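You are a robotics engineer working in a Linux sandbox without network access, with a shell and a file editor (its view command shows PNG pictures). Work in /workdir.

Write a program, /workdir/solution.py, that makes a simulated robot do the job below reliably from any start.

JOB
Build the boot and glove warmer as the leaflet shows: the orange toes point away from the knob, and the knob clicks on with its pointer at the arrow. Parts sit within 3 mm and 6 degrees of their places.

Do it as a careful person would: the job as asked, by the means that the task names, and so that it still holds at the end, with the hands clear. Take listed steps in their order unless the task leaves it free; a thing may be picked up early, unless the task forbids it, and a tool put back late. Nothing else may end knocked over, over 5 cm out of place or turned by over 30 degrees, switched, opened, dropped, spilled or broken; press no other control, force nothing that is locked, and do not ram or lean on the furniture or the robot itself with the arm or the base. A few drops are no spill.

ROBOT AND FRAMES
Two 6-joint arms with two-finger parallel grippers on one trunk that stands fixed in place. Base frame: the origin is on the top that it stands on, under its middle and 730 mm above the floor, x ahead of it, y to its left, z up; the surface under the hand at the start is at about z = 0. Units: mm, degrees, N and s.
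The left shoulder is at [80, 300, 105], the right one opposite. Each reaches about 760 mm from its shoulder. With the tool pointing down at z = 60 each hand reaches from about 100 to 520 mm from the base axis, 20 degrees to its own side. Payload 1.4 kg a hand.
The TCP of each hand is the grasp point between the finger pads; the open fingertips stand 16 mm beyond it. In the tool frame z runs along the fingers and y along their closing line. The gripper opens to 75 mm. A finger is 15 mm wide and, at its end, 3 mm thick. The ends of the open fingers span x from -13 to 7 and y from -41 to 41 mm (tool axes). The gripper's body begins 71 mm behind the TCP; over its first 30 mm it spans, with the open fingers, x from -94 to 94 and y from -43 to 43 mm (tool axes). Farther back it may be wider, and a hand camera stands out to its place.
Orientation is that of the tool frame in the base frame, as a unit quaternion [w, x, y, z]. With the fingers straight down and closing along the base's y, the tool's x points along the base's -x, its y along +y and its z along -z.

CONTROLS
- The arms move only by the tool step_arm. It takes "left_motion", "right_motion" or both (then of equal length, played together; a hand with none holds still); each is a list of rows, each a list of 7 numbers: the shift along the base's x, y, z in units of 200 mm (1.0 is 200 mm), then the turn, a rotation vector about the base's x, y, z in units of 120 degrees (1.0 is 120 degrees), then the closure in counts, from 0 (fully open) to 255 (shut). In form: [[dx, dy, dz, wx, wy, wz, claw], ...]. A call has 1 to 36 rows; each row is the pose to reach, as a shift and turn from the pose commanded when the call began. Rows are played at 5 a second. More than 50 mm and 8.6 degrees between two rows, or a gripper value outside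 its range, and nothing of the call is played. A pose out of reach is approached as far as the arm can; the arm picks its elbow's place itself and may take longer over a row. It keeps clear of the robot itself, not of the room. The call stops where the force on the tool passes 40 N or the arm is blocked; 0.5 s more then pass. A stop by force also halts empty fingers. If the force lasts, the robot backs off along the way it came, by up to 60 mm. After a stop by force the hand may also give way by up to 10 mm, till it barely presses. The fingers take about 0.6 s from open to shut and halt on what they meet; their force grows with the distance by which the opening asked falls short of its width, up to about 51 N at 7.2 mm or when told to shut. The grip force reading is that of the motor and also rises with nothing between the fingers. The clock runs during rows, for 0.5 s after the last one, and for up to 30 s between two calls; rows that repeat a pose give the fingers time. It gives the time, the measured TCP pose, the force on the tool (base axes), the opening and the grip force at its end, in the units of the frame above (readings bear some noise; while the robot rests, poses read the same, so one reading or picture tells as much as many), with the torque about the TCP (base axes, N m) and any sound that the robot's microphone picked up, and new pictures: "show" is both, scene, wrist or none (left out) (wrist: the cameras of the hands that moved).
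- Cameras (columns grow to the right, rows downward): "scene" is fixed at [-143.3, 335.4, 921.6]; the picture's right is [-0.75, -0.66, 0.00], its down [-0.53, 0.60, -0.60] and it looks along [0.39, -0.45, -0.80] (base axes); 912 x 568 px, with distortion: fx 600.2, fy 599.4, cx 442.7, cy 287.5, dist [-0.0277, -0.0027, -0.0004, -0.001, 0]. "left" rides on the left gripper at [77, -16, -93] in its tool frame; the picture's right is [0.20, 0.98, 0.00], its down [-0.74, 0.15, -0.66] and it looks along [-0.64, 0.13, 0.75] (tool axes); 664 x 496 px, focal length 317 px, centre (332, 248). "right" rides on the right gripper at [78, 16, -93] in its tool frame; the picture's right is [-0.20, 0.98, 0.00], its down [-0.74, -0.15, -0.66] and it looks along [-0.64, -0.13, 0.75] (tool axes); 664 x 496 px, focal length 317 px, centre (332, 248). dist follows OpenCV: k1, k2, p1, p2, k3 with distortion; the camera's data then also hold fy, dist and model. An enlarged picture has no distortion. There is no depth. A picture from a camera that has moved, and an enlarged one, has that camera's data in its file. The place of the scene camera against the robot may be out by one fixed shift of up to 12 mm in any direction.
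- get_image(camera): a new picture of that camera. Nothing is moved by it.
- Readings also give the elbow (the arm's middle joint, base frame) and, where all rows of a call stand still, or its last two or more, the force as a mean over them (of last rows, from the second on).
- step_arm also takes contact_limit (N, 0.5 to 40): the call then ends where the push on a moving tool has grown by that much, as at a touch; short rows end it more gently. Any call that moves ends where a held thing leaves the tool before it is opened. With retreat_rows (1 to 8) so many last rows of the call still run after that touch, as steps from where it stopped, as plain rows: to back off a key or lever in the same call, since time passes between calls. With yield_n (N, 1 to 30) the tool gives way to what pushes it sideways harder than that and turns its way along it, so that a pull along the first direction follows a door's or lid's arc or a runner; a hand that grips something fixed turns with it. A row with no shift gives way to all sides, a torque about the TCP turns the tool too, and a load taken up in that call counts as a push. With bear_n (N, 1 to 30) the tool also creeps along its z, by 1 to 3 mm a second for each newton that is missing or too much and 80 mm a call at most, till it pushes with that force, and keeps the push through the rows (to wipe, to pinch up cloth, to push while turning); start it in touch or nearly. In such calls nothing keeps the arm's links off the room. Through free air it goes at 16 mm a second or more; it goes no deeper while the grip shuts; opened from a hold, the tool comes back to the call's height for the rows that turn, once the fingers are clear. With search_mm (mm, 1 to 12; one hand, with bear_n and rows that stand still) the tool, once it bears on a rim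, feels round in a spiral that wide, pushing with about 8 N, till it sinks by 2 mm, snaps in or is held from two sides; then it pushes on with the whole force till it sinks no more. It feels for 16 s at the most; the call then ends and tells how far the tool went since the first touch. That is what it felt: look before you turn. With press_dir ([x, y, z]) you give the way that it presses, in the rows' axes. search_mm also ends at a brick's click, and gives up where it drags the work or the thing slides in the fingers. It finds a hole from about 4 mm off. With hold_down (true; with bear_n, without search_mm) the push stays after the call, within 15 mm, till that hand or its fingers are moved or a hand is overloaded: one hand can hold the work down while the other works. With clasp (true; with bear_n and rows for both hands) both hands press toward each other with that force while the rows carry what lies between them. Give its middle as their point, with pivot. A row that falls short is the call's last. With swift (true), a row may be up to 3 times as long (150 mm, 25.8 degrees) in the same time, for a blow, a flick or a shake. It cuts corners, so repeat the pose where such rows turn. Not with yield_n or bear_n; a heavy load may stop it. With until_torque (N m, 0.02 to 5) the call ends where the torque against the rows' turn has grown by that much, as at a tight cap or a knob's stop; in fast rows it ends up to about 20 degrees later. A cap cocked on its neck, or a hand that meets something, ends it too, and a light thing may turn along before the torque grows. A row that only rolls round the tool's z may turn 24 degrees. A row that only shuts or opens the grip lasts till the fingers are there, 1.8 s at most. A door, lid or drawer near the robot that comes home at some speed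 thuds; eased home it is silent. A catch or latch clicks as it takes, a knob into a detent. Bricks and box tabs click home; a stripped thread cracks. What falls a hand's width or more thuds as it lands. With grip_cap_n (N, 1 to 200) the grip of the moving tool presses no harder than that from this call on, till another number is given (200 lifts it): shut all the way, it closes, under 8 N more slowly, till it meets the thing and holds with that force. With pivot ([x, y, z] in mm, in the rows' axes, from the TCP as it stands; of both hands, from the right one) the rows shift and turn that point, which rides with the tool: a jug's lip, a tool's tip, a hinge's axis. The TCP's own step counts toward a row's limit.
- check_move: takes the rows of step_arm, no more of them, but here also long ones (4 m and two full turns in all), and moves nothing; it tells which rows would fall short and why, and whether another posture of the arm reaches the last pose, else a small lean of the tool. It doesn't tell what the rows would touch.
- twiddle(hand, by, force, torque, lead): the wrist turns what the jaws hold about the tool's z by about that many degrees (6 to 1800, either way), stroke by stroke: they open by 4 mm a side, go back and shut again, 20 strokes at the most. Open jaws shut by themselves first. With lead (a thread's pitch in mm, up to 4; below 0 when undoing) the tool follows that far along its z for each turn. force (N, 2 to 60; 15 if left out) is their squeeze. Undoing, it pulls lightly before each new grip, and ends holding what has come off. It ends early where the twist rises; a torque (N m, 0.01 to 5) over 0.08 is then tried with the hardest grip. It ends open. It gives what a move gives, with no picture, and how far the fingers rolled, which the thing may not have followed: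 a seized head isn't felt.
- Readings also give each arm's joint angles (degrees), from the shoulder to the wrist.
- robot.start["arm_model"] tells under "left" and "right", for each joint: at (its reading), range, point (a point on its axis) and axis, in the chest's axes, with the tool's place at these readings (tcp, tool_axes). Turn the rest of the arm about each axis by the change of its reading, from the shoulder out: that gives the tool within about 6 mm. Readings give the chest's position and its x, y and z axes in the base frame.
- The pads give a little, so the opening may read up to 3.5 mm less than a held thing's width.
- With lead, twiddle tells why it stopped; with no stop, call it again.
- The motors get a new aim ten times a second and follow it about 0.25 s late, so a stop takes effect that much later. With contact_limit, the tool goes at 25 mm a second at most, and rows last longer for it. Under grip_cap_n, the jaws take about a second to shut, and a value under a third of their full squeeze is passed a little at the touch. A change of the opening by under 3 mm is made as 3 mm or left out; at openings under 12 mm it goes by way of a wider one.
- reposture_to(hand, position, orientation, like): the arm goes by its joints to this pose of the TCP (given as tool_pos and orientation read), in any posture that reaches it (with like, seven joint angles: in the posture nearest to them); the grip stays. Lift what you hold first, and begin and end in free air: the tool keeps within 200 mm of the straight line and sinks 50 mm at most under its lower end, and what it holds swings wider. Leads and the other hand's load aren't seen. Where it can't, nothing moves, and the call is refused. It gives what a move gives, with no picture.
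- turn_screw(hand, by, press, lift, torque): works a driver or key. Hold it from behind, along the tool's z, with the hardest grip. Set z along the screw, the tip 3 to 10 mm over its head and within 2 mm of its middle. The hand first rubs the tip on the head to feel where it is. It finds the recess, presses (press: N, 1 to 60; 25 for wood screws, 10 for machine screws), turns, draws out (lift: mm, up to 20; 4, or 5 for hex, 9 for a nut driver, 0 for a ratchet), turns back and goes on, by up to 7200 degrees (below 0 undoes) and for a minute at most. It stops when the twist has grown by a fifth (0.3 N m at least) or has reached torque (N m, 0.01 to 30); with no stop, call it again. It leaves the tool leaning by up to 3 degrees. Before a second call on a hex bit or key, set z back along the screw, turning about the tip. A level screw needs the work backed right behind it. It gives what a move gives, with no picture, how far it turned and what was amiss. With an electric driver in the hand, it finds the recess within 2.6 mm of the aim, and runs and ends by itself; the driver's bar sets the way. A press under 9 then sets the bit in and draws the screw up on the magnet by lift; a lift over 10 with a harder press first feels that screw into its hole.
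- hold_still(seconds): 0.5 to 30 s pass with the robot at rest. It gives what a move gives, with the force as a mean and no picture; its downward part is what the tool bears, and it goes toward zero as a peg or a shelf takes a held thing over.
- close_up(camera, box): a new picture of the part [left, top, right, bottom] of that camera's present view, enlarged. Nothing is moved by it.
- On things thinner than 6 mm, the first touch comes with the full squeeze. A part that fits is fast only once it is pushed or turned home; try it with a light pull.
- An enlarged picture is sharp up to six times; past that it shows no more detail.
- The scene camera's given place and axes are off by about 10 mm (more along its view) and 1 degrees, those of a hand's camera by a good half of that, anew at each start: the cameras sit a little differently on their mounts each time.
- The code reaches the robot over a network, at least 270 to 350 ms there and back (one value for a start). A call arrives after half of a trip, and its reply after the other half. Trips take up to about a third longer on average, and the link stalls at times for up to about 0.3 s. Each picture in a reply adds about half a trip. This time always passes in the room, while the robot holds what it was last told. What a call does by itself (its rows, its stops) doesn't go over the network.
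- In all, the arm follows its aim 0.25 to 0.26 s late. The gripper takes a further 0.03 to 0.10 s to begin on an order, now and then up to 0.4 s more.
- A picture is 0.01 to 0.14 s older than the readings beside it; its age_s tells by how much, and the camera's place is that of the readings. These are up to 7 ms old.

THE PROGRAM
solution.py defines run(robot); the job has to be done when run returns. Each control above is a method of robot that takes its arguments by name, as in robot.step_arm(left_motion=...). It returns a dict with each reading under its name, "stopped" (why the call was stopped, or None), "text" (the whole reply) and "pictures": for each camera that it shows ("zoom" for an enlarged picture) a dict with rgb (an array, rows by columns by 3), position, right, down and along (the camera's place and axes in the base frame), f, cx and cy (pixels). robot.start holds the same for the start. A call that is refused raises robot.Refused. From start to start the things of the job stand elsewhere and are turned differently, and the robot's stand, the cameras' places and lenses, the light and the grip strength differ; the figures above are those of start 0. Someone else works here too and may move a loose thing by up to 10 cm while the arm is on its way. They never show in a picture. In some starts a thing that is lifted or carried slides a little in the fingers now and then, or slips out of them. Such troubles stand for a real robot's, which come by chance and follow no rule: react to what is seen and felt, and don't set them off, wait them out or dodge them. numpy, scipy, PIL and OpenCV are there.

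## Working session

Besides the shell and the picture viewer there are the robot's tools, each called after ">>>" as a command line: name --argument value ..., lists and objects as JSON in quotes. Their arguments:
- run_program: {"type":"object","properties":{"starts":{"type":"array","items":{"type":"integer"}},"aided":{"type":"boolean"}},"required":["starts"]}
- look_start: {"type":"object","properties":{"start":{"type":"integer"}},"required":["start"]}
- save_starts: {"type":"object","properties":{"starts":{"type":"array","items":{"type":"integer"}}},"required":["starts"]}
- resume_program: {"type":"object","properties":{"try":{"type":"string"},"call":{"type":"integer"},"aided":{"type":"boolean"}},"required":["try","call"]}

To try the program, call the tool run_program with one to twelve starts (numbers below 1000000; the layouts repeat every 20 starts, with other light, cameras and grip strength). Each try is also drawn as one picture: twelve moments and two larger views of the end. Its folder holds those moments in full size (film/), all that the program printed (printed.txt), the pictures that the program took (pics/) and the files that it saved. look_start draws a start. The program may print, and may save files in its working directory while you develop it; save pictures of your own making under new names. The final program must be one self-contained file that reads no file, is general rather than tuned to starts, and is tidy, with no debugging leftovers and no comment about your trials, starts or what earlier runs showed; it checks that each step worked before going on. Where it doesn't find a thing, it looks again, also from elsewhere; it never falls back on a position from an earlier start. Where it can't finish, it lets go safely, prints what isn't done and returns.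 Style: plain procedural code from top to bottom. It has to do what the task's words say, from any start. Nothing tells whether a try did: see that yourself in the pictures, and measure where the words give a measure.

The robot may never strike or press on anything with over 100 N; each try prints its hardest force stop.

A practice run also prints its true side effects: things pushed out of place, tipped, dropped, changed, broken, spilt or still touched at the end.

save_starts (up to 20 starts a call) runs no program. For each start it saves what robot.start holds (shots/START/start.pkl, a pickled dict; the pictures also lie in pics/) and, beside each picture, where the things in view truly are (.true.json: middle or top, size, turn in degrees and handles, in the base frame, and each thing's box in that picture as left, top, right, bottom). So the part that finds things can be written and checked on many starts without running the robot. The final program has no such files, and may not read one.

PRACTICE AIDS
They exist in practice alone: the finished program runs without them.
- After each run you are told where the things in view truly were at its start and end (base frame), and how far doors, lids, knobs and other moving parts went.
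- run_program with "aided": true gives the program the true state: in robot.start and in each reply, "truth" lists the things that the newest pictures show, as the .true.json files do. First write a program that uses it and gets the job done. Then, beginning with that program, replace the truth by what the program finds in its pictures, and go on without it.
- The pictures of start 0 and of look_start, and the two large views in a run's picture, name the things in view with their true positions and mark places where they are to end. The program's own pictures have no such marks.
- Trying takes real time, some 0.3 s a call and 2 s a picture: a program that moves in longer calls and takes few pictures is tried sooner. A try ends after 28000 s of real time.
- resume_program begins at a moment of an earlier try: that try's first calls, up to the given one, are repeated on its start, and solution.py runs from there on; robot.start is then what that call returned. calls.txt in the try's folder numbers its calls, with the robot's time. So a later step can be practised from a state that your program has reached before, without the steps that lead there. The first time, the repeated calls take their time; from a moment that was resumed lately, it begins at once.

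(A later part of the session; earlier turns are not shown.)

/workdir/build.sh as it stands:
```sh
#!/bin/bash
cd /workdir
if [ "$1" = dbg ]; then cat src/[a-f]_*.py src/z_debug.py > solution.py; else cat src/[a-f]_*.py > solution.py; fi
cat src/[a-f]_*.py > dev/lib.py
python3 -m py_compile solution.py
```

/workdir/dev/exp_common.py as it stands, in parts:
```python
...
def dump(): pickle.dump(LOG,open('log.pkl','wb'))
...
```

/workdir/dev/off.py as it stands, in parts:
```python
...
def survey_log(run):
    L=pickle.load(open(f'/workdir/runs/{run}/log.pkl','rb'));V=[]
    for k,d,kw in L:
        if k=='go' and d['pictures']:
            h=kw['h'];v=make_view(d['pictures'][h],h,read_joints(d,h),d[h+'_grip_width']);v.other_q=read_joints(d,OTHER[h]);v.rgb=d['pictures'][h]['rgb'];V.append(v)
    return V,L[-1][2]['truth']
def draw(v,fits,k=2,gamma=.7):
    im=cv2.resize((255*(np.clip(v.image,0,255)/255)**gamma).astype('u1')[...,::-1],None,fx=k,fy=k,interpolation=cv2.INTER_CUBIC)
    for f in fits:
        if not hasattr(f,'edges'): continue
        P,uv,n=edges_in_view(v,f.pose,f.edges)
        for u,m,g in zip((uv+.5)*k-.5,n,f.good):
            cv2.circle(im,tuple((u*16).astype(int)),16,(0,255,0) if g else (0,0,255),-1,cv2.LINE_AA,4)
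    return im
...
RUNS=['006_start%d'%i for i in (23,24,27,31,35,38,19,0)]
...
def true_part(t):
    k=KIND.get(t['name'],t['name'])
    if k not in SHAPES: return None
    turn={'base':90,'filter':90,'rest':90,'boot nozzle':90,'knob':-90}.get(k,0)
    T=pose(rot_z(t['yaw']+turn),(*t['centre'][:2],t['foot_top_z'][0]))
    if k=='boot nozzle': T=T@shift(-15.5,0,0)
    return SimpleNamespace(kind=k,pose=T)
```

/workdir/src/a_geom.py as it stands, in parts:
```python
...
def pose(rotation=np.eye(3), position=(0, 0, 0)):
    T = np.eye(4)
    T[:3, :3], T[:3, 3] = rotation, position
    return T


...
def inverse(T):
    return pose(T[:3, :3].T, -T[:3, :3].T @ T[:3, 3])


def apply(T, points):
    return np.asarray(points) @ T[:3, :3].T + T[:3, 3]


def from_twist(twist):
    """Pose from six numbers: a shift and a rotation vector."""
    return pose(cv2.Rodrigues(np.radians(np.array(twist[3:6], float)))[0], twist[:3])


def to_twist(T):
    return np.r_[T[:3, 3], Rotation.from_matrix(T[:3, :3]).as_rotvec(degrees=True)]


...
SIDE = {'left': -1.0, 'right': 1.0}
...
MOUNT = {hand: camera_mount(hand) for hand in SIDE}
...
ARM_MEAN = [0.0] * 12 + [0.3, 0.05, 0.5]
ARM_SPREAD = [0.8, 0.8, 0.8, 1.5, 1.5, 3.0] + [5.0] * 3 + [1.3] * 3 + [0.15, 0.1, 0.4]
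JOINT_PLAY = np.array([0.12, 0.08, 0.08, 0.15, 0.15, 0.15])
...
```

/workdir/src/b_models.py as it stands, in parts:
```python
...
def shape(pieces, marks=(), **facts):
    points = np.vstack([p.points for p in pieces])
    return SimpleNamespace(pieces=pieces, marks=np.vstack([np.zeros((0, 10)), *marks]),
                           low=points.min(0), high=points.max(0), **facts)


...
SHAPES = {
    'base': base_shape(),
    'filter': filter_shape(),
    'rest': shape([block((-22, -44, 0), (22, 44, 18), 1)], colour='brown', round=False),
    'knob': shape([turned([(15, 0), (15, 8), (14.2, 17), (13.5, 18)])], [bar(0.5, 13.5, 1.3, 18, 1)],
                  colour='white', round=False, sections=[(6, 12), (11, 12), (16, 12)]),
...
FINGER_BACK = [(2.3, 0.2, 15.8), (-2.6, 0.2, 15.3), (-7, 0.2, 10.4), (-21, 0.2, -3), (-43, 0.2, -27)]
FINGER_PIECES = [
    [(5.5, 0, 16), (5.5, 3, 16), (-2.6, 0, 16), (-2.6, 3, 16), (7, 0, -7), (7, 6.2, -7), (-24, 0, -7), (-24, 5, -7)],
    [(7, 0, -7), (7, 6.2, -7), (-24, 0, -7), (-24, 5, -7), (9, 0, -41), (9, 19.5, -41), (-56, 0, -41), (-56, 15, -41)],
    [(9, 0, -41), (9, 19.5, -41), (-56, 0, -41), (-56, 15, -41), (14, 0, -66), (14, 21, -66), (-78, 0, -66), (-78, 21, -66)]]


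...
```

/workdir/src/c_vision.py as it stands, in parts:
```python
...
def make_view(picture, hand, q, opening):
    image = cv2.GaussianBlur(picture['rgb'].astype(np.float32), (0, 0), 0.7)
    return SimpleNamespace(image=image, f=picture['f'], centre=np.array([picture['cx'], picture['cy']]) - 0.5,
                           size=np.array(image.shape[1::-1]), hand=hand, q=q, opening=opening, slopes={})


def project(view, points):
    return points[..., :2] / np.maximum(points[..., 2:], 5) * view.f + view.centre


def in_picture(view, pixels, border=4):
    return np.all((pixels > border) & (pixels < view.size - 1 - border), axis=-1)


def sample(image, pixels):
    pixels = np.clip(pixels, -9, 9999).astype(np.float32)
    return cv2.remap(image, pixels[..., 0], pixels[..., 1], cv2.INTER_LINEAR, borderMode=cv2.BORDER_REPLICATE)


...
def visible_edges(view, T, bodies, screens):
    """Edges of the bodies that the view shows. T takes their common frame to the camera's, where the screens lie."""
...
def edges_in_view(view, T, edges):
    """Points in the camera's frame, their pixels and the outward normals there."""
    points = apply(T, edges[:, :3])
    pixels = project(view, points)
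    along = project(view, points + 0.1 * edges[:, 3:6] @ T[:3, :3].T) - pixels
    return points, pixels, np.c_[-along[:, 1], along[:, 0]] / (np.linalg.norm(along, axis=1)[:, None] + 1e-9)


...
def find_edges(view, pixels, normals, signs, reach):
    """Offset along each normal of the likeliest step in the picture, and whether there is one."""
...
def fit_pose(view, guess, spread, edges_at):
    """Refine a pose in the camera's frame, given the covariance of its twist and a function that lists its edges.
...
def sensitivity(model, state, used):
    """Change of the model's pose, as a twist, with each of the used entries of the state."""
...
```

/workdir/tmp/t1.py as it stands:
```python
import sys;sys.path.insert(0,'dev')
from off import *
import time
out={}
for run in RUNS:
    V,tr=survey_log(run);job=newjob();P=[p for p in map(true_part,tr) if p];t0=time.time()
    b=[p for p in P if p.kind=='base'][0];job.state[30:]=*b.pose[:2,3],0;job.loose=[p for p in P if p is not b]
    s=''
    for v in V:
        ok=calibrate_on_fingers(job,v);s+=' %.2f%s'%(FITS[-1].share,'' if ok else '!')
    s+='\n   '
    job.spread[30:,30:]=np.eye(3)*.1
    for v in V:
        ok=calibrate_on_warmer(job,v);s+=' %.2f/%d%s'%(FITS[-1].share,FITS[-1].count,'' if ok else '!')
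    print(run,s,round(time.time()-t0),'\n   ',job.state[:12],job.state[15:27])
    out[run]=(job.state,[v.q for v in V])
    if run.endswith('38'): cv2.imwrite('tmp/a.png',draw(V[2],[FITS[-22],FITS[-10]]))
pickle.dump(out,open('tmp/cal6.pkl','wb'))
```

View /workdir/tmp/a.png

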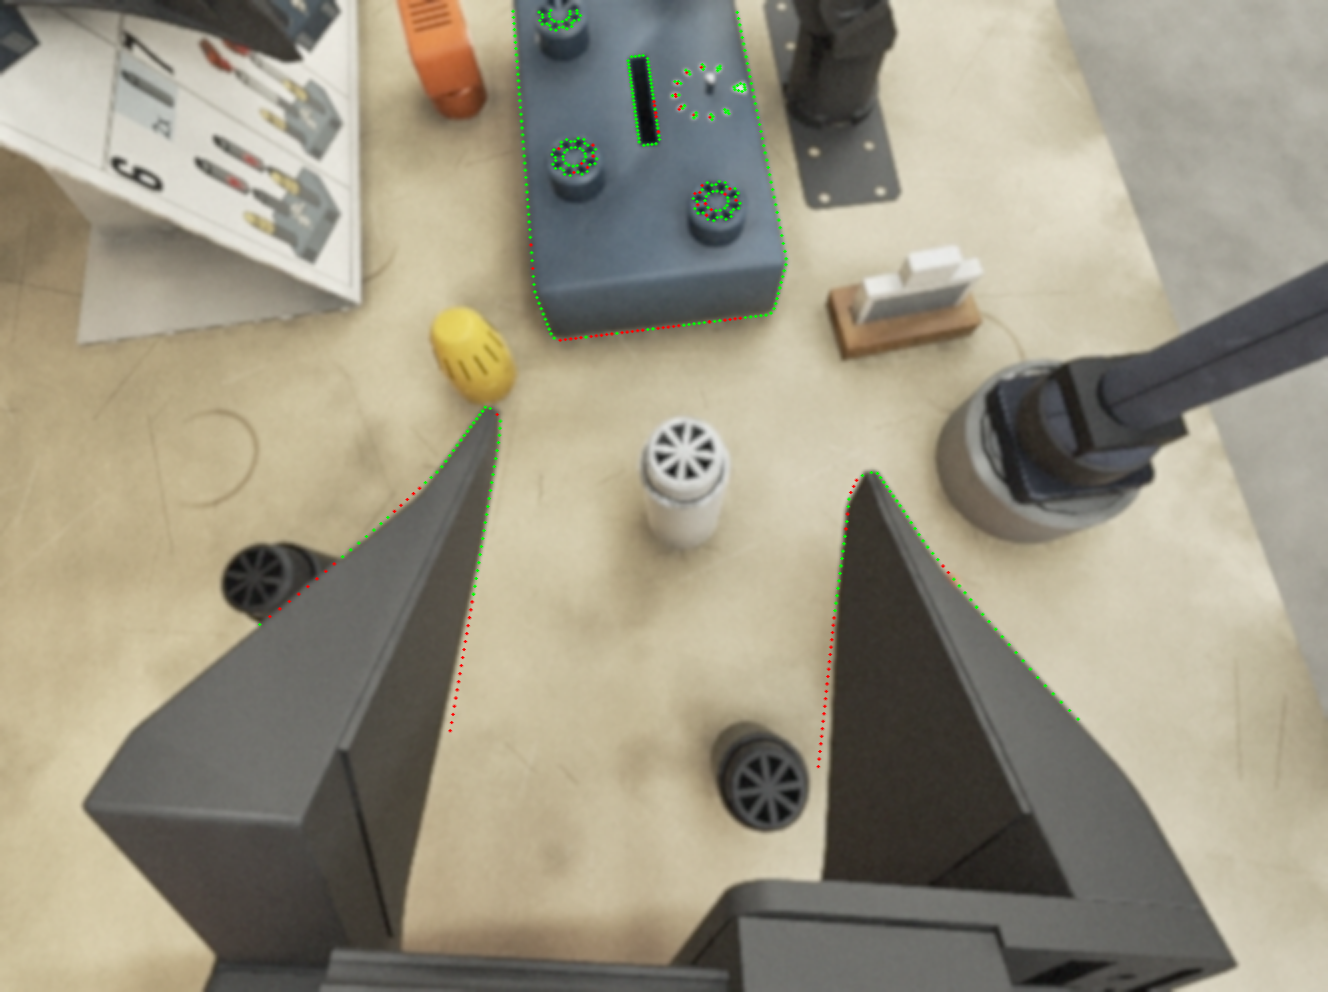

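View /workdir/start0/pics/000_scene.png

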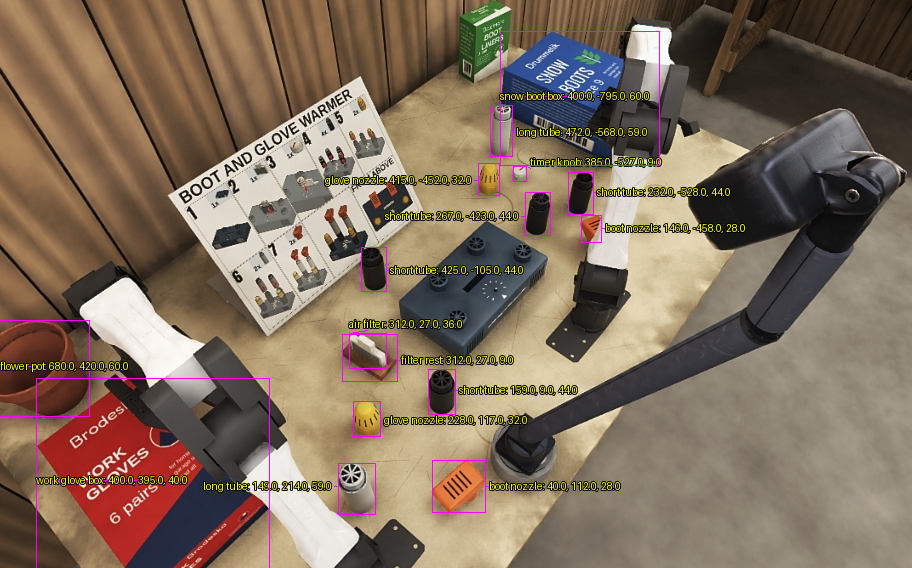

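```bash
cd /workdir && cat dev/e2.py && cat tmp/f1.py && python3 - <<'E'
import sys;sys.path.insert(0,'dev')
from off import *
for run in ('004_start1','004_start4'):
    L=pickle.load(open(f'runs/{run}/log.pkl','rb'))
    for k,d,kw in L: print(run,k,list(d['pictures']),d.get('left_grip_width'),d.get('right_grip_width'),{a:b for a,b in kw.items() if a not in('T','truth','t')}.keys())
E
```

```text
def run(robot):
    rec('start',robot.start)
    p=robot.start['pictures']['scene']
    if abs(p['position'][0]+201.6)<1:
      for t in robot.start['truth']:
        if t['name'] in('glove nozzle','boot nozzle','timer knob','air filter','long tube','short tube'):
            v=np.array([p['right'],p['down'],p['along']])@(t['centre']-p['position']);u=v[:2]/v[2];u=u*(1+p['dist'][0]*(u@u))*p['f']+(p['cx'],p['cy'])
            try: rec('part',robot.close_up(camera='scene',box=[int(x) for x in (u[0]-76,u[1]-47,u[0]+76,u[1]+48)]),t=t)
            except Exception as e: print(e)
    for h in SIDE:
        s=SIDE[h];A=reading(S['r'],h)
        az=np.degrees(np.arctan2(A[1,3]+300*s,A[0,3]-60))
        go(robot,h,tool(A[:3,3]+(0,0,60),az,12))
        T=tool((250,-300*s,150),0,0)
        for g in(0,85,170,255):
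            go(robot,h,T,g)
            r=rec('fing',robot.step_arm(**{h+'_motion':[[0,0,0,0,0,0,g]]*3},show='wrist'),h=h)
            print(h,g,r[h+'_grip_width'],r[h+'_gripper_force'],r[h+'_tool_pos'])
    if abs(p['position'][0]+201.6)<1:
      h='right';tot=np.zeros(3);p0=reading(S['r'],h)[:3,3]
      for d in [(1,0,0)]*4+[(-1,0,0)]*6+[(0,1,0)]*4+[(0,-1,0)]*6+[(0,0,-2)]*4+[(0,0,2)]*4:
        tot+=d;r=rec('fine',robot.step_arm(right_motion=[[*(np.array(d)/200),0,0,0,0]]*2))
        print(tot,(reading(r,h)[:3,3]-p0).round(1),r['right_ft_force'])
      for T in (tool((100,-300,60),0,0),tool((20,-60,60),90,0),tool((200,-300,100),0,60),tool((700,-300,100),0,0)):
        print(robot.check_move(right_motion=[row(reading(r,h),T,0)]))
    dump()
import sys;sys.path.insert(0,'dev')
from vis0 import *
import pickle
np.set_printoptions(precision=1,suppress=True,linewidth=170)
def mount(h):
    s=SIDE[h]
    R=Rot.from_matrix(np.array([[-.2035*s,.979,0],[-.7385,-.1535*s,-.6565],[-.643,-.1335*s,.754]]).T).as_matrix()
    return pose(R,(76.9,16.6,-92.7) if s>0 else (77.4,-15.6,-94.3))
L=pickle.load(open('runs/004_start1/log.pkl','rb'))
D=[(d['right_grip_width'],d['pictures']['right']) for k,d,kw in L if k=='fing' and kw['h']=='right']
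M=mount('right')@twist(np.array([-1.69,2.5,10.89,-0.12,-0.78,-0.15]));c=M[:3,3]
phi=np.radians(np.arange(30,95,.1));t=np.arange(-1.2,1.3,.002)
ims=[]
for w,p in D:
    v=view(p);PH,TT=np.meshgrid(phi,t,indexing='ij')
    dd=np.stack([-np.sin(PH),TT,np.cos(PH)],-1)@M[:3,:3]
    ims.append(samp(v['img'],proj(v,dd*100)))
o=np.vstack([(255*(i/255.)**.5).astype('u1')[...,::-1] for i in (ims[0],ims[2])]);cv2.imwrite('tmp/a.png',o)
for ph in (30.5,31,31.5,32,33,35,38,41,44,47,50,54,58,62):
    k=int((ph-30)*10);E=[]
    for im in ims[:3]:
        g=im[k].mean(1)<70;e=np.nonzero(g[1:]!=g[:-1])[0];E.append(np.round(t[e]+.001,3).tolist())
    print(ph,*E)
print(c)
004_start1 start ['scene', 'right', 'left'] 75.0 75.0 dict_keys([])
004_start1 part ['zoom'] None None dict_keys([])
004_start1 part ['zoom'] None None dict_keys([])
004_start1 part ['zoom'] None None dict_keys([])
004_start1 part ['zoom'] None None dict_keys([])
004_start1 part ['zoom'] None None dict_keys([])
004_start1 part ['zoom'] None None dict_keys([])
004_start1 part ['zoom'] None None dict_keys([])
004_start1 part ['zoom'] None None dict_keys([])
004_start1 part ['zoom'] None None dict_keys([])
004_start1 part ['zoom'] None None dict_keys([])
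004_start1 part ['zoom'] None None dict_keys([])
004_start1 part ['zoom'] None None dict_keys([])
004_start1 go [] 75.0 75.0 dict_keys(['h'])
004_start1 go [] 75.0 75.0 dict_keys(['h'])
004_start1 fing ['left'] 75.0 75.0 dict_keys(['h'])
004_start1 go [] 50.0 75.0 dict_keys(['h'])
004_start1 fing ['left'] 50.0 75.0 dict_keys(['h'])
004_start1 go [] 25.0 75.0 dict_keys(['h'])
004_start1 fing ['left'] 25.0 75.0 dict_keys(['h'])
004_start1 go [] 0.0 75.0 dict_keys(['h'])
004_start1 fing ['left'] 0.0 75.0 dict_keys(['h'])
004_start1 go [] 0.0 75.0 dict_keys(['h'])
004_start1 go [] 0.0 75.0 dict_keys(['h'])
004_start1 fing ['right'] 0.0 75.0 dict_keys(['h'])
004_start1 go [] 0.0 50.0 dict_keys(['h'])
004_start1 fing ['right'] 0.0 50.0 dict_keys(['h'])
004_start1 go [] 0.0 25.0 dict_keys(['h'])
004_start1 fing ['right'] 0.0 25.0 dict_keys(['h'])
004_start1 go [] 0.0 0.0 dict_keys(['h'])
004_start1 fing ['right'] 0.0 0.0 dict_keys(['h'])
004_start1 fine [] 0.0 75.0 dict_keys([])
004_start1 fine [] 0.0 75.0 dict_keys([])
004_start1 fine [] 0.0 75.0 dict_keys([])
004_start1 fine [] 0.0 75.0 dict_keys([])
004_start1 fine [] 0.0 75.0 dict_keys([])
004_start1 fine [] 0.0 75.0 dict_keys([])
004_start1 fine [] 0.0 75.0 dict_keys([])
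004_start1 fine [] 0.0 75.0 dict_keys([])
004_start1 fine [] 0.0 75.0 dict_keys([])
004_start1 fine [] 0.0 75.0 dict_keys([])
004_start1 fine [] 0.0 75.0 dict_keys([])
004_start1 fine [] 0.0 75.0 dict_keys([])
004_start1 fine [] 0.0 75.0 dict_keys([])
004_start1 fine [] 0.0 75.0 dict_keys([])
004_start1 fine [] 0.0 75.0 dict_keys([])
004_start1 fine [] 0.0 75.0 dict_keys([])
004_start1 fine [] 0.0 75.0 dict_keys([])
004_start1 fine [] 0.0 75.0 dict_keys([])
004_start1 fine [] 0.0 75.0 dict_keys([])
004_start1 fine [] 0.0 75.0 dict_keys([])
004_start1 fine [] 0.0 75.0 dict_keys([])
004_start1 fine [] 0.0 75.0 dict_keys([])
004_start1 fine [] 0.0 75.0 dict_keys([])
004_start1 fine [] 0.0 75.0 dict_keys([])
004_start1 fine [] 0.0 75.0 dict_keys([])
004_start1 fine [] 0.0 75.0 dict_keys([])
004_start1 fine [] 0.0 75.0 dict_keys([])
004_start1 fine [] 0.0 75.0 dict_keys([])
004_start4 start ['scene', 'right', 'left'] 75.0 75.0 dict_keys([])
004_start4 go [] 75.0 75.0 dict_keys(['h'])
004_start4 go [] 75.0 75.0 dict_keys(['h'])
004_start4 fing ['left'] 75.0 75.0 dict_keys(['h'])
004_start4 go [] 50.1 75.0 dict_keys(['h'])
004_start4 fing ['left'] 50.1 75.0 dict_keys(['h'])
004_start4 go [] 25.0 75.0 dict_keys(['h'])
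004_start4 fing ['left'] 25.0 75.0 dict_keys(['h'])
004_start4 go [] 0.0 75.0 dict_keys(['h'])
004_start4 fing ['left'] 0.0 75.0 dict_keys(['h'])
004_start4 go [] 0.0 75.0 dict_keys(['h'])
004_start4 go [] 0.0 75.0 dict_keys(['h'])
004_start4 fing ['right'] 0.0 75.0 dict_keys(['h'])
004_start4 go [] 0.0 50.1 dict_keys(['h'])
004_start4 fing ['right'] 0.0 50.1 dict_keys(['h'])
004_start4 go [] 0.0 25.0 dict_keys(['h'])
004_start4 fing ['right'] 0.0 25.0 dict_keys(['h'])
004_start4 go [] 0.0 0.0 dict_keys(['h'])
004_start4 fing ['right'] 0.0 0.0 dict_keys(['h'])
```

```bash
cd /workdir && cat > tmp/f2.py <<'E'
import sys;sys.path.insert(0,'dev')
from off import *
from scipy.optimize import least_squares
D=[];keys=[]
for run in ('004_start1','004_start4'):
    for k,d,kw in pickle.load(open(f'runs/{run}/log.pkl','rb')):
        if k=='fing' and d[kw['h']+'_grip_width']>10:
            h=kw['h'];v=make_view(d['pictures'][h],h,None,d[h+'_grip_width'])
            if (run,h) not in keys: keys.append((run,h))
            D.append((keys.index((run,h)),v))
for run in RUNS:
    V,_=survey_log(run)
    for h in SIDE:
        keys.append((run,h));W=[v for v in V if v.hand==h];v=W[0];v.image=np.percentile([w.image for w in W],75,axis=0).astype('f4');D.append((len(keys)-1,v))
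line=np.array([(6.7,19.3,-41),(6,16.6,-34),(6,11.4,-21),(6.3,6.1,-6.7),(6,4.6,3),(5.2,2.8,15),(2.3,.2,15.8),(-2.6,.2,15.3),(-7,.2,10.4),(-14,.2,3.5),(-21,.2,-3),(-32,.2,-15),(-43,.2,-27)],float)
line0=line.copy();nv=len(line)
def pts(line,op):
    out=[];al=[]
    for s in (1,-1):
        l=np.c_[line[:,0],s*(op/2+line[:,1]),line[:,2]];l0=line0
        for i in range(nv-1):
            n=max(2,int(np.linalg.norm(l0[i+1]-l0[i])/1.2));t=(np.arange(n)+.5)/n
            out.append(l[i]+(l[i+1]-l[i])*t[:,None]);al.append(np.tile(s*(l[i+1]-l[i])/np.linalg.norm(l[i+1]-l[i]),(n,1)))
    return np.c_[np.vstack(out),np.vstack(al),np.ones(sum(map(len,out)))]
M=np.zeros((len(keys),6))
S=np.diag(np.array([5,5,5,1.3,1.3,1.3])**2)
for i,v in D:
    if v.opening>70:
        e=pts(line,v.opening);T0=inverse(MOUNT[v.hand])
        A=sensitivity(lambda s:inverse(MOUNT[v.hand]@from_twist(s)),np.zeros(6),range(6))
        f=fit_pose(v,T0,A@S@A.T,lambda T:e);M[i]=to_twist(T0@inverse(f.pose))
for it,reach in enumerate((7,5,4,3,3)):
    obs=[]
    for i,v in D:
        e=pts(line,v.opening);T=inverse(MOUNT[v.hand]@from_twist(M[i]));P,uv,n=edges_in_view(v,T,e)
        o,f=find_edges(v,uv,n,e[:,6],reach);u=uv+o[:,None]*n
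        con=(sample(v.image,(u+3*n)[None])-sample(v.image,(u-3*n)[None]))[0].mean(1)
        f&=(con>25)&in_picture(v,u)
        if v.opening<30: f&=e[:,0]>0
        obs.append((u,n,f))
    def res(x):
        l=x[:nv*3].reshape(-1,3);m=x[nv*3:].reshape(-1,6);r=[((l-line0)/(3,1.5,1)).ravel(),(m/[5,5,5,1.3,1.3,1.3]).ravel()*1.0]
        E={}
        for (i,v),(u,n,f) in zip(D,obs):
            if v.opening not in E:E[v.opening]=pts(l,v.opening)
            T=inverse(MOUNT[v.hand]@from_twist(m[i]));d=((project(v,apply(T,E[v.opening][:,:3]))-u)*n).sum(1)[f]
            r.append(np.sign(d)*np.sqrt(2*np.log1p((d/.7)**2/2))*.7)
        return np.concatenate(r)
    s=least_squares(res,np.r_[line.ravel(),M.ravel()],max_nfev=8);line=s.x[:nv*3].reshape(-1,3);M=s.x[nv*3:].reshape(-1,6)
    print(it,np.sqrt(np.mean(s.fun**2)))
print(line.round(1).tolist())
for k,m in zip(keys,M):print(k,m)
print(M[0::2].mean(0),M[1::2].mean(0),M.std(0))
pickle.dump((keys,M,line),open('tmp/fing.pkl','wb'))
ims=[]
for i,v in (D[1],D[4],D[12],D[15]):
    e=pts(line,v.opening);f=SimpleNamespace(pose=inverse(MOUNT[v.hand]@from_twist(M[i])),edges=e,good=np.ones(len(e),bool));ims.append(draw(v,[f])[330:900,100:1200])
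cv2.imwrite('tmp/a.png',cv2.resize(np.vstack([np.hstack(ims[:2]),np.hstack(ims[2:])]),None,fx=.75,fy=.75,interpolation=cv2.INTER_AREA))
E
time python3 tmp/f2.py
```

```text
0 0.32250943477811267
1 0.24807165653342547
2 0.22953998535745226
3 0.22401312870165427
4 0.21903046642156782
[[7.1, 19.6, -41.0], [7.1, 16.7, -33.9], [7.2, 10.4, -19.2], [6.9, 7.4, -11.1], [6.8, 5.0, 3.1], [6.9, 2.6, 15.6], [6.2, 0.1, 15.5], [-3.9, 0.1, 15.4], [-8.5, 0.1, 10.6], [-15.4, 0.1, 3.0], [-20.6, 0.4, -2.8], [-31.6, 1.1, -15.0], [-42.4, 1.8, -27.0]]
('004_start1', 'left') [ 2.7 -4.9  1.5  0.2  0.2 -0.6]
('004_start1', 'right') [-1.6  2.2 10.3  0.2 -0.7  0. ]
('004_start4', 'left') [-0.4 -1.6 10.7  0.1 -0.5  0.4]
('004_start4', 'right') [ 0.1  1.2  5.1  0.1 -0.1 -0.2]
('006_start23', 'left') [-0.1 -4.9  1.2  0.1 -0.1 -0. ]
('006_start23', 'right') [ 2.6 -1.5  3.5  0.5  0.2  0.6]
('006_start24', 'left') [ 2.2 -3.8  1.8 -0.2 -0.5 -0.6]
('006_start24', 'right') [ 5.6 -3.2  4.8 -0.3 -0.1  0.1]
('006_start27', 'left') [-2.8 -4.2  0.6  0.8  0.6 -0.2]
('006_start27', 'right') [-3.4 -2.2 -7.3  0.3  0.5 -0.1]
('006_start31', 'left') [ 6.2 -0.6 12.3  0.8 -0.3  0.4]
('006_start31', 'right') [ 5.2  3.1 18.1 -0.   0.1  0. ]
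('006_start35', 'left') [ 3.8  4.1 -1.3 -0.2  0.4 -0.1]
('006_start35', 'right') [-1.4  0.9  5.7 -0.5  0.3  0.1]
('006_start38', 'left') [-3.6 -5.1  1.9  0.3 -0.1  0.3]
('006_start38', 'right') [-0.8 -1.2 -1.5 -0.3 -0.1 -0.8]
('006_start19', 'left') [ -9.5   0.  -13.1  -0.1  -0.4  -0.2]
('006_start19', 'right') [ 4.5 -2.1  2.4  0.7 -0.2 -0.6]
('006_start0', 'left') [ 1.4  1.2 -8.2 -0.   0.6  0.1]
('006_start0', 'right') [ 1.4  0.6  3.5  0.2  0.2 -0.8]
[-0.  -2.   0.7  0.2 -0.  -0.1] [ 1.2 -0.2  4.4  0.1  0.  -0.1] [3.7 2.7 7.  0.4 0.4 0.4]
real	0m26.801s
user	0m30.240s
sys	0m0.764s
```

View /workdir/tmp/a.png

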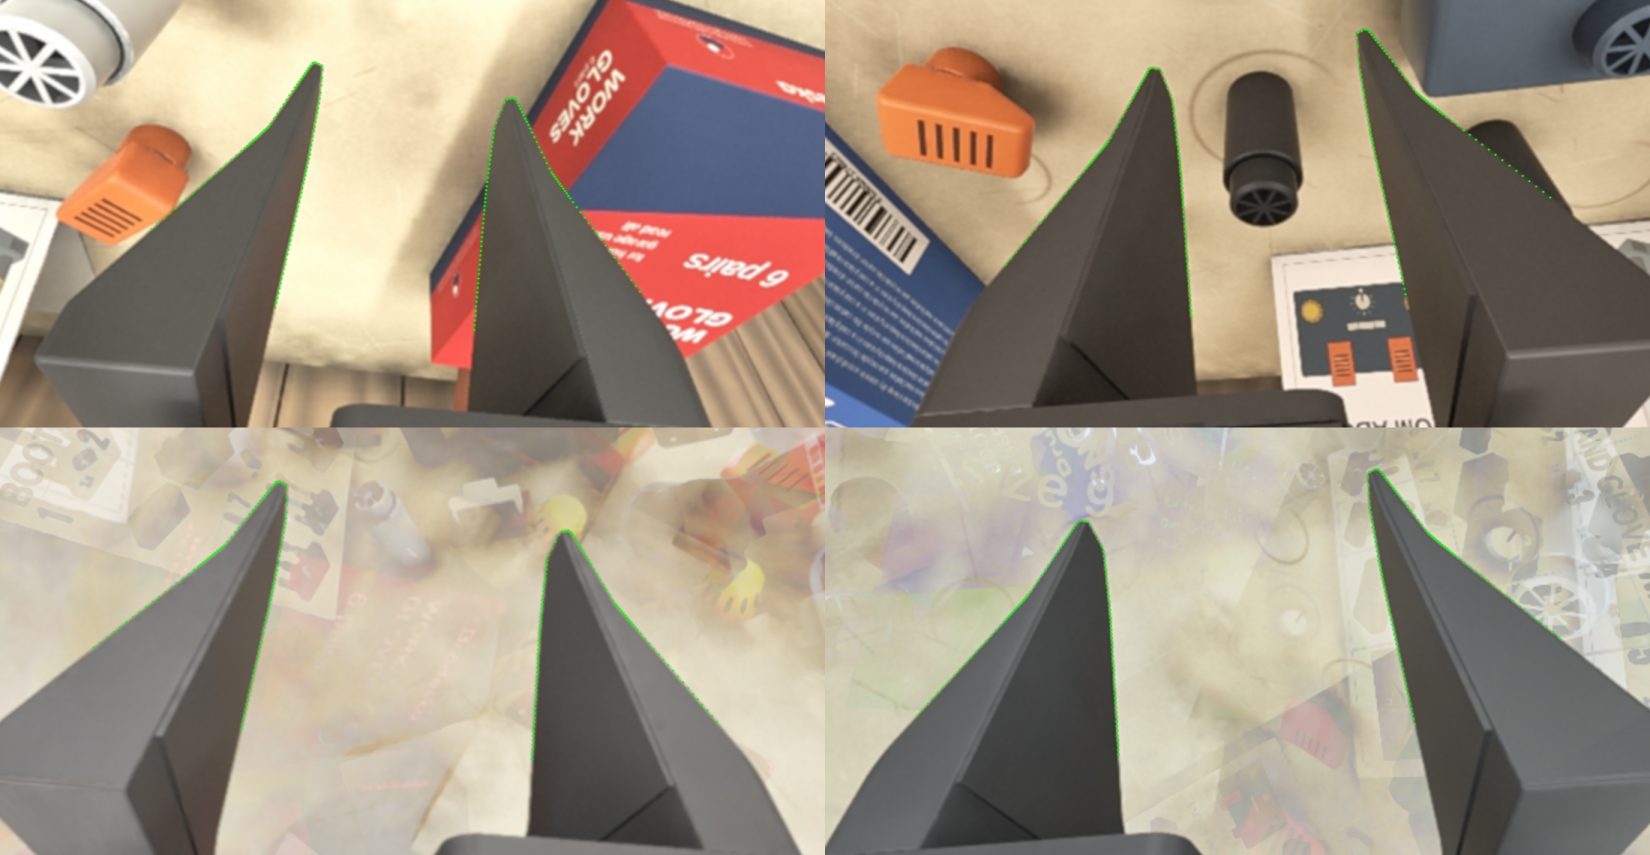

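```bash
cd /workdir && python3 - <<'E'
import re
s=open('src/b_models.py').read()
s=re.sub(r"FINGER_FRONT = .*\nFINGER_BACK = .*\n","""FINGER_FRONT = [(6.9, 2.6, 15.6), (6.8, 5, 3.1), (6.9, 7.4, -11.1), (7.2, 10.4, -19.2), (7.1, 16.7, -33.9), (7.1, 19.6, -41)]
FINGER_BACK = [(6.2, 0.1, 15.5), (-3.9, 0.1, 15.4), (-15.4, 0.1, 3), (-20.6, 0.4, -2.8), (-42.4, 1.8, -27)]
""",s)
s=re.sub(r"FINGER_PIECES = \[.*?\]\]\n","""FINGER_PIECES = [
    [(7, 0, 16), (7, 3, 16), (-4, 0, 16), (-4, 3, 16), (7, 0, -11), (7, 7.5, -11), (-28, 0, -11), (-28, 6, -11)],
    [(7, 0, -11), (7, 7.5, -11), (-28, 0, -11), (-28, 6, -11), (9, 0, -41), (9, 20, -41), (-56, 0, -41), (-56, 15, -41)],
    [(9, 0, -41), (9, 20, -41), (-56, 0, -41), (-56, 15, -41), (14, 0, -66), (14, 22, -66), (-78, 0, -66), (-78, 22, -66)]]
""",s,flags=re.S)
open('src/b_models.py','w').write(s)
s=open('src/a_geom.py').read()
s=s.replace("[0.8, 0.8, 0.8, 1.5, 1.5, 3.0] + [5.0] * 3 + [1.3] * 3","[0.8, 0.8, 0.8, 1.5, 1.5, 3.0, 4.0, 4.0, 8.0] + [0.6] * 3")
open('src/a_geom.py','w').write(s)
E
./build.sh && python3 tmp/t1.py
```

```text
006_start23  0.96 0.94 0.98 1.00 0.99 1.00 0.87 0.81 0.95 0.90 0.98 0.95
    0.00/0! 0.72/307 0.75/217 0.00/0! 0.00/0! 0.00/0! 0.92/312 0.00/0! 0.00/0! 0.96/91 0.24/108! 0.54/121! 1 
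    [-1.  -1.4 -0.4  1.7 -0.7  1.  -0.2 -5.   1.1 -0.  -0.1 -0. ] [-1.3 -2.4 -0.5 -0.4  0.4  0.9  3.2 -1.7  3.5  0.4  0.   0.7]
006_start24  0.94 0.95 0.88 1.00 0.96 1.00 0.96 0.86 0.98 0.98 0.93 1.00
    0.96/22! 1.00/225 0.99/438 0.00/0! 0.00/0! 0.00/0! 0.00/0! 0.92/308 0.95/482 0.00/0! 0.00/0! 0.00/0! 1 
    [ 0.9 -2.   1.  -2.8  2.6  1.4  2.4 -4.   1.7 -0.3 -0.6 -0.6] [ 1.6 -2.7  0.7 -4.2  1.8 -0.7  5.4 -3.4  4.7 -0.5  0.   0.1]
006_start27  0.79! 0.94 0.94 0.97 0.97 0.98 0.94 0.94 0.97 0.96 0.98 1.00
    0.86/113 1.00/17! 0.62/109 0.80/20! 0.41/88! 0.17/12! 0.00/0! 0.91/409 0.91/429 0.00/0! 0.00/0! 0.00/0! 1 
    [-0.1 -0.9  0.2  1.2  0.9 -1.9 -2.6 -4.9  0.5  0.4  0.5 -0.3] [-0.2 -1.  -0.1 -0.4 -0.3 -1.2 -3.3 -2.3 -7.4  0.3  0.5 -0.1]
006_start31  0.99 0.96 0.85 1.00 1.00 1.00 0.91 0.86 0.90 0.94 0.98 0.99
    0.00/0! 0.79/338 0.79/186 0.00/0! 0.00/0! 0.00/0! 0.95/313 0.00/0! 0.00/0! 1.00/19! 0.69/264 0.84/93 1 
    [-1.  -0.5 -0.2  1.4  0.5  2.9  6.  -0.7 12.3  0.8 -0.1  0.3] [-2.  -0.  -0.8 -0.3 -0.8  5.5  6.   2.9 18.2 -0.1 -0.3  0.1]
006_start35  0.93 0.90 0.94 0.96 1.00 0.97 0.96 0.80 0.98 0.93 0.99 1.00
    0.90/117 1.00/18! 1.00/123 0.89/48! 0.91/202 0.90/136 0.00/0! 0.96/432 0.93/431 0.00/0! 0.00/0! 0.00/0! 1 
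    [-1.1 -0.9 -0.   0.9 -1.7  0.8  3.6  3.6 -1.2 -0.5  0.5 -0.2] [ 0.2  0.8 -0.6 -0.1  0.4 -4.7 -1.3  0.8  5.7 -0.6  0.3  0.1]
006_start38  0.96 0.94 0.94 0.99 0.98 0.99 0.94 0.98 0.99 0.94 0.97 0.98
    0.00/0! 0.80/338 0.83/301 0.00/0! 0.00/0! 0.00/0! 0.79/159 0.00/0! 0.75/56! 0.82/55! 0.89/278 0.76/121 1 
    [ 0.9 -0.8 -0.4 -0.4  3.5 -0.1 -3.6 -5.3  1.9  0.2 -0.1  0.3] [ 2.3 -0.5  0.1  0.9  2.9  1.  -1.  -1.5 -1.6 -0.5  0.  -0.8]
006_start19  0.99 0.96 0.64! 0.99 1.00 1.00 0.91 0.98 0.71! 0.99 0.96 0.90
    0.00/0! 0.98/285 0.95/345 0.00/0! 0.00/0! 0.00/0! 0.00/0! 0.97/316 0.93/450 0.00/0! 0.00/0! 0.00/0! 1 
    [ -2.4  -0.5  -0.7   3.   -3.8  -1.4  -9.6  -0.2 -13.2  -0.2  -0.4  -0.2] [-0.7  1.  -0.6  3.4  1.6 -1.1  4.9 -2.1  2.3  0.7 -0.4 -0.6]
006_start0  0.98 0.79! 0.91 1.00 1.00 1.00 0.92 0.88 1.00 0.98 0.95 1.00
    0.00/0! 0.95/431 0.92/379 0.00/0! 0.00/0! 0.00/0! 0.91/119 1.00/14! 0.98/129 0.00/0! 0.46/59! 0.61/23! 1 
    [ 0.4 -0.9  0.3  0.4  2.5  2.5  1.8  0.9 -8.2 -0.1  0.4  0.1] [ 0.4 -1.5 -0.7 -0.8 -0.6 -6.4  1.   0.5  3.4  0.1  0.4 -0.8]
```

```bash
cd /workdir && cat > tmp/p1.py <<'E'
import sys;sys.path.insert(0,'dev')
from off import *
L=pickle.load(open('runs/004_start1/log.pkl','rb'))
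ims=[]
for k,d,kw in L:
    if k!='part': continue
    t=kw['t'];p=true_part(t);pic=d['pictures']['zoom']
    if p.kind in('short tube',) : continue
    print(t['name'],t['centre'],t['yaw'],t.get('size'),t['foot_top_z'],pic['rgb'].shape,pic['f'])
    v=make_view(pic,'left',None,0);C=pose(np.array([pic['right'],pic['down'],pic['along']]).T,pic['position'])
    k=.34
    v.image=cv2.resize(v.image,None,fx=k,fy=k,interpolation=cv2.INTER_AREA);v.f*=k;v.centre=(v.centre+.5)*k-.5;v.size=np.array(v.image.shape[1::-1])
    G=inverse(C)@p.pose;B=[(SHAPES[p.kind],np.eye(4))]
    f=fit_pose(v,G,np.diag(np.array([14,14,1,.3,.3,.5])**2),lambda T:visible_edges(v,T,B,[]))
    v=make_view(pic,'left',None,0)
    f.edges=visible_edges(v,f.pose,B,[]);f.good=np.ones(len(f.edges),bool)
    im=draw(v,[f],1);u=project(v,apply(f.pose,(8 if 'boot' in p.kind else 0,0,SHAPES[p.kind].high[2]/2))).astype(int)
    im=cv2.getRectSubPix(im,(400,400),tuple(map(float,u)));ims.append(im)
while len(ims)%4: ims.append(ims[0]*0)
cv2.imwrite('tmp/a.png',np.vstack([np.hstack(ims[i:i+4]) for i in range(0,len(ims),4)]))
E
python3 tmp/p1.py
```

```text
long tube [282.0, 190.0, 59.0] -126.0 [42.0, 42.0, 118.0] [0.0, 118.0] (572, 912, 3) 4553.0
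boot nozzle [451.0, 161.0, 28.0] -128.0 [42.0, 73.0, 56.0] [0.0, 56.0] (572, 912, 3) 4545.7
glove nozzle [130.0, 47.0, 32.0] 7.0 [42.0, 42.0, 64.0] [0.0, 64.0] (572, 912, 3) 4573.1
long tube [195.0, -308.0, 59.0] 138.0 [42.0, 42.0, 118.0] [0.0, 118.0] (572, 912, 3) 4575.9
boot nozzle [328.0, -470.0, 28.0] -29.0 [42.0, 73.0, 56.0] [0.0, 56.0] (572, 912, 3) 4570.8
glove nozzle [81.0, -77.0, 32.0] -53.0 [42.0, 42.0, 64.0] [0.0, 64.0] (572, 912, 3) 4577.2
air filter [254.0, 78.0, 36.0] 3.0 [70.0, 12.0, 62.0] [5.0, 67.0] (572, 912, 3) 4577.2
timer knob [266.0, -325.0, 9.0] 132.0 [30.0, 30.0, 18.0] [0.0, 18.0] (572, 912, 3) 4583.5
```

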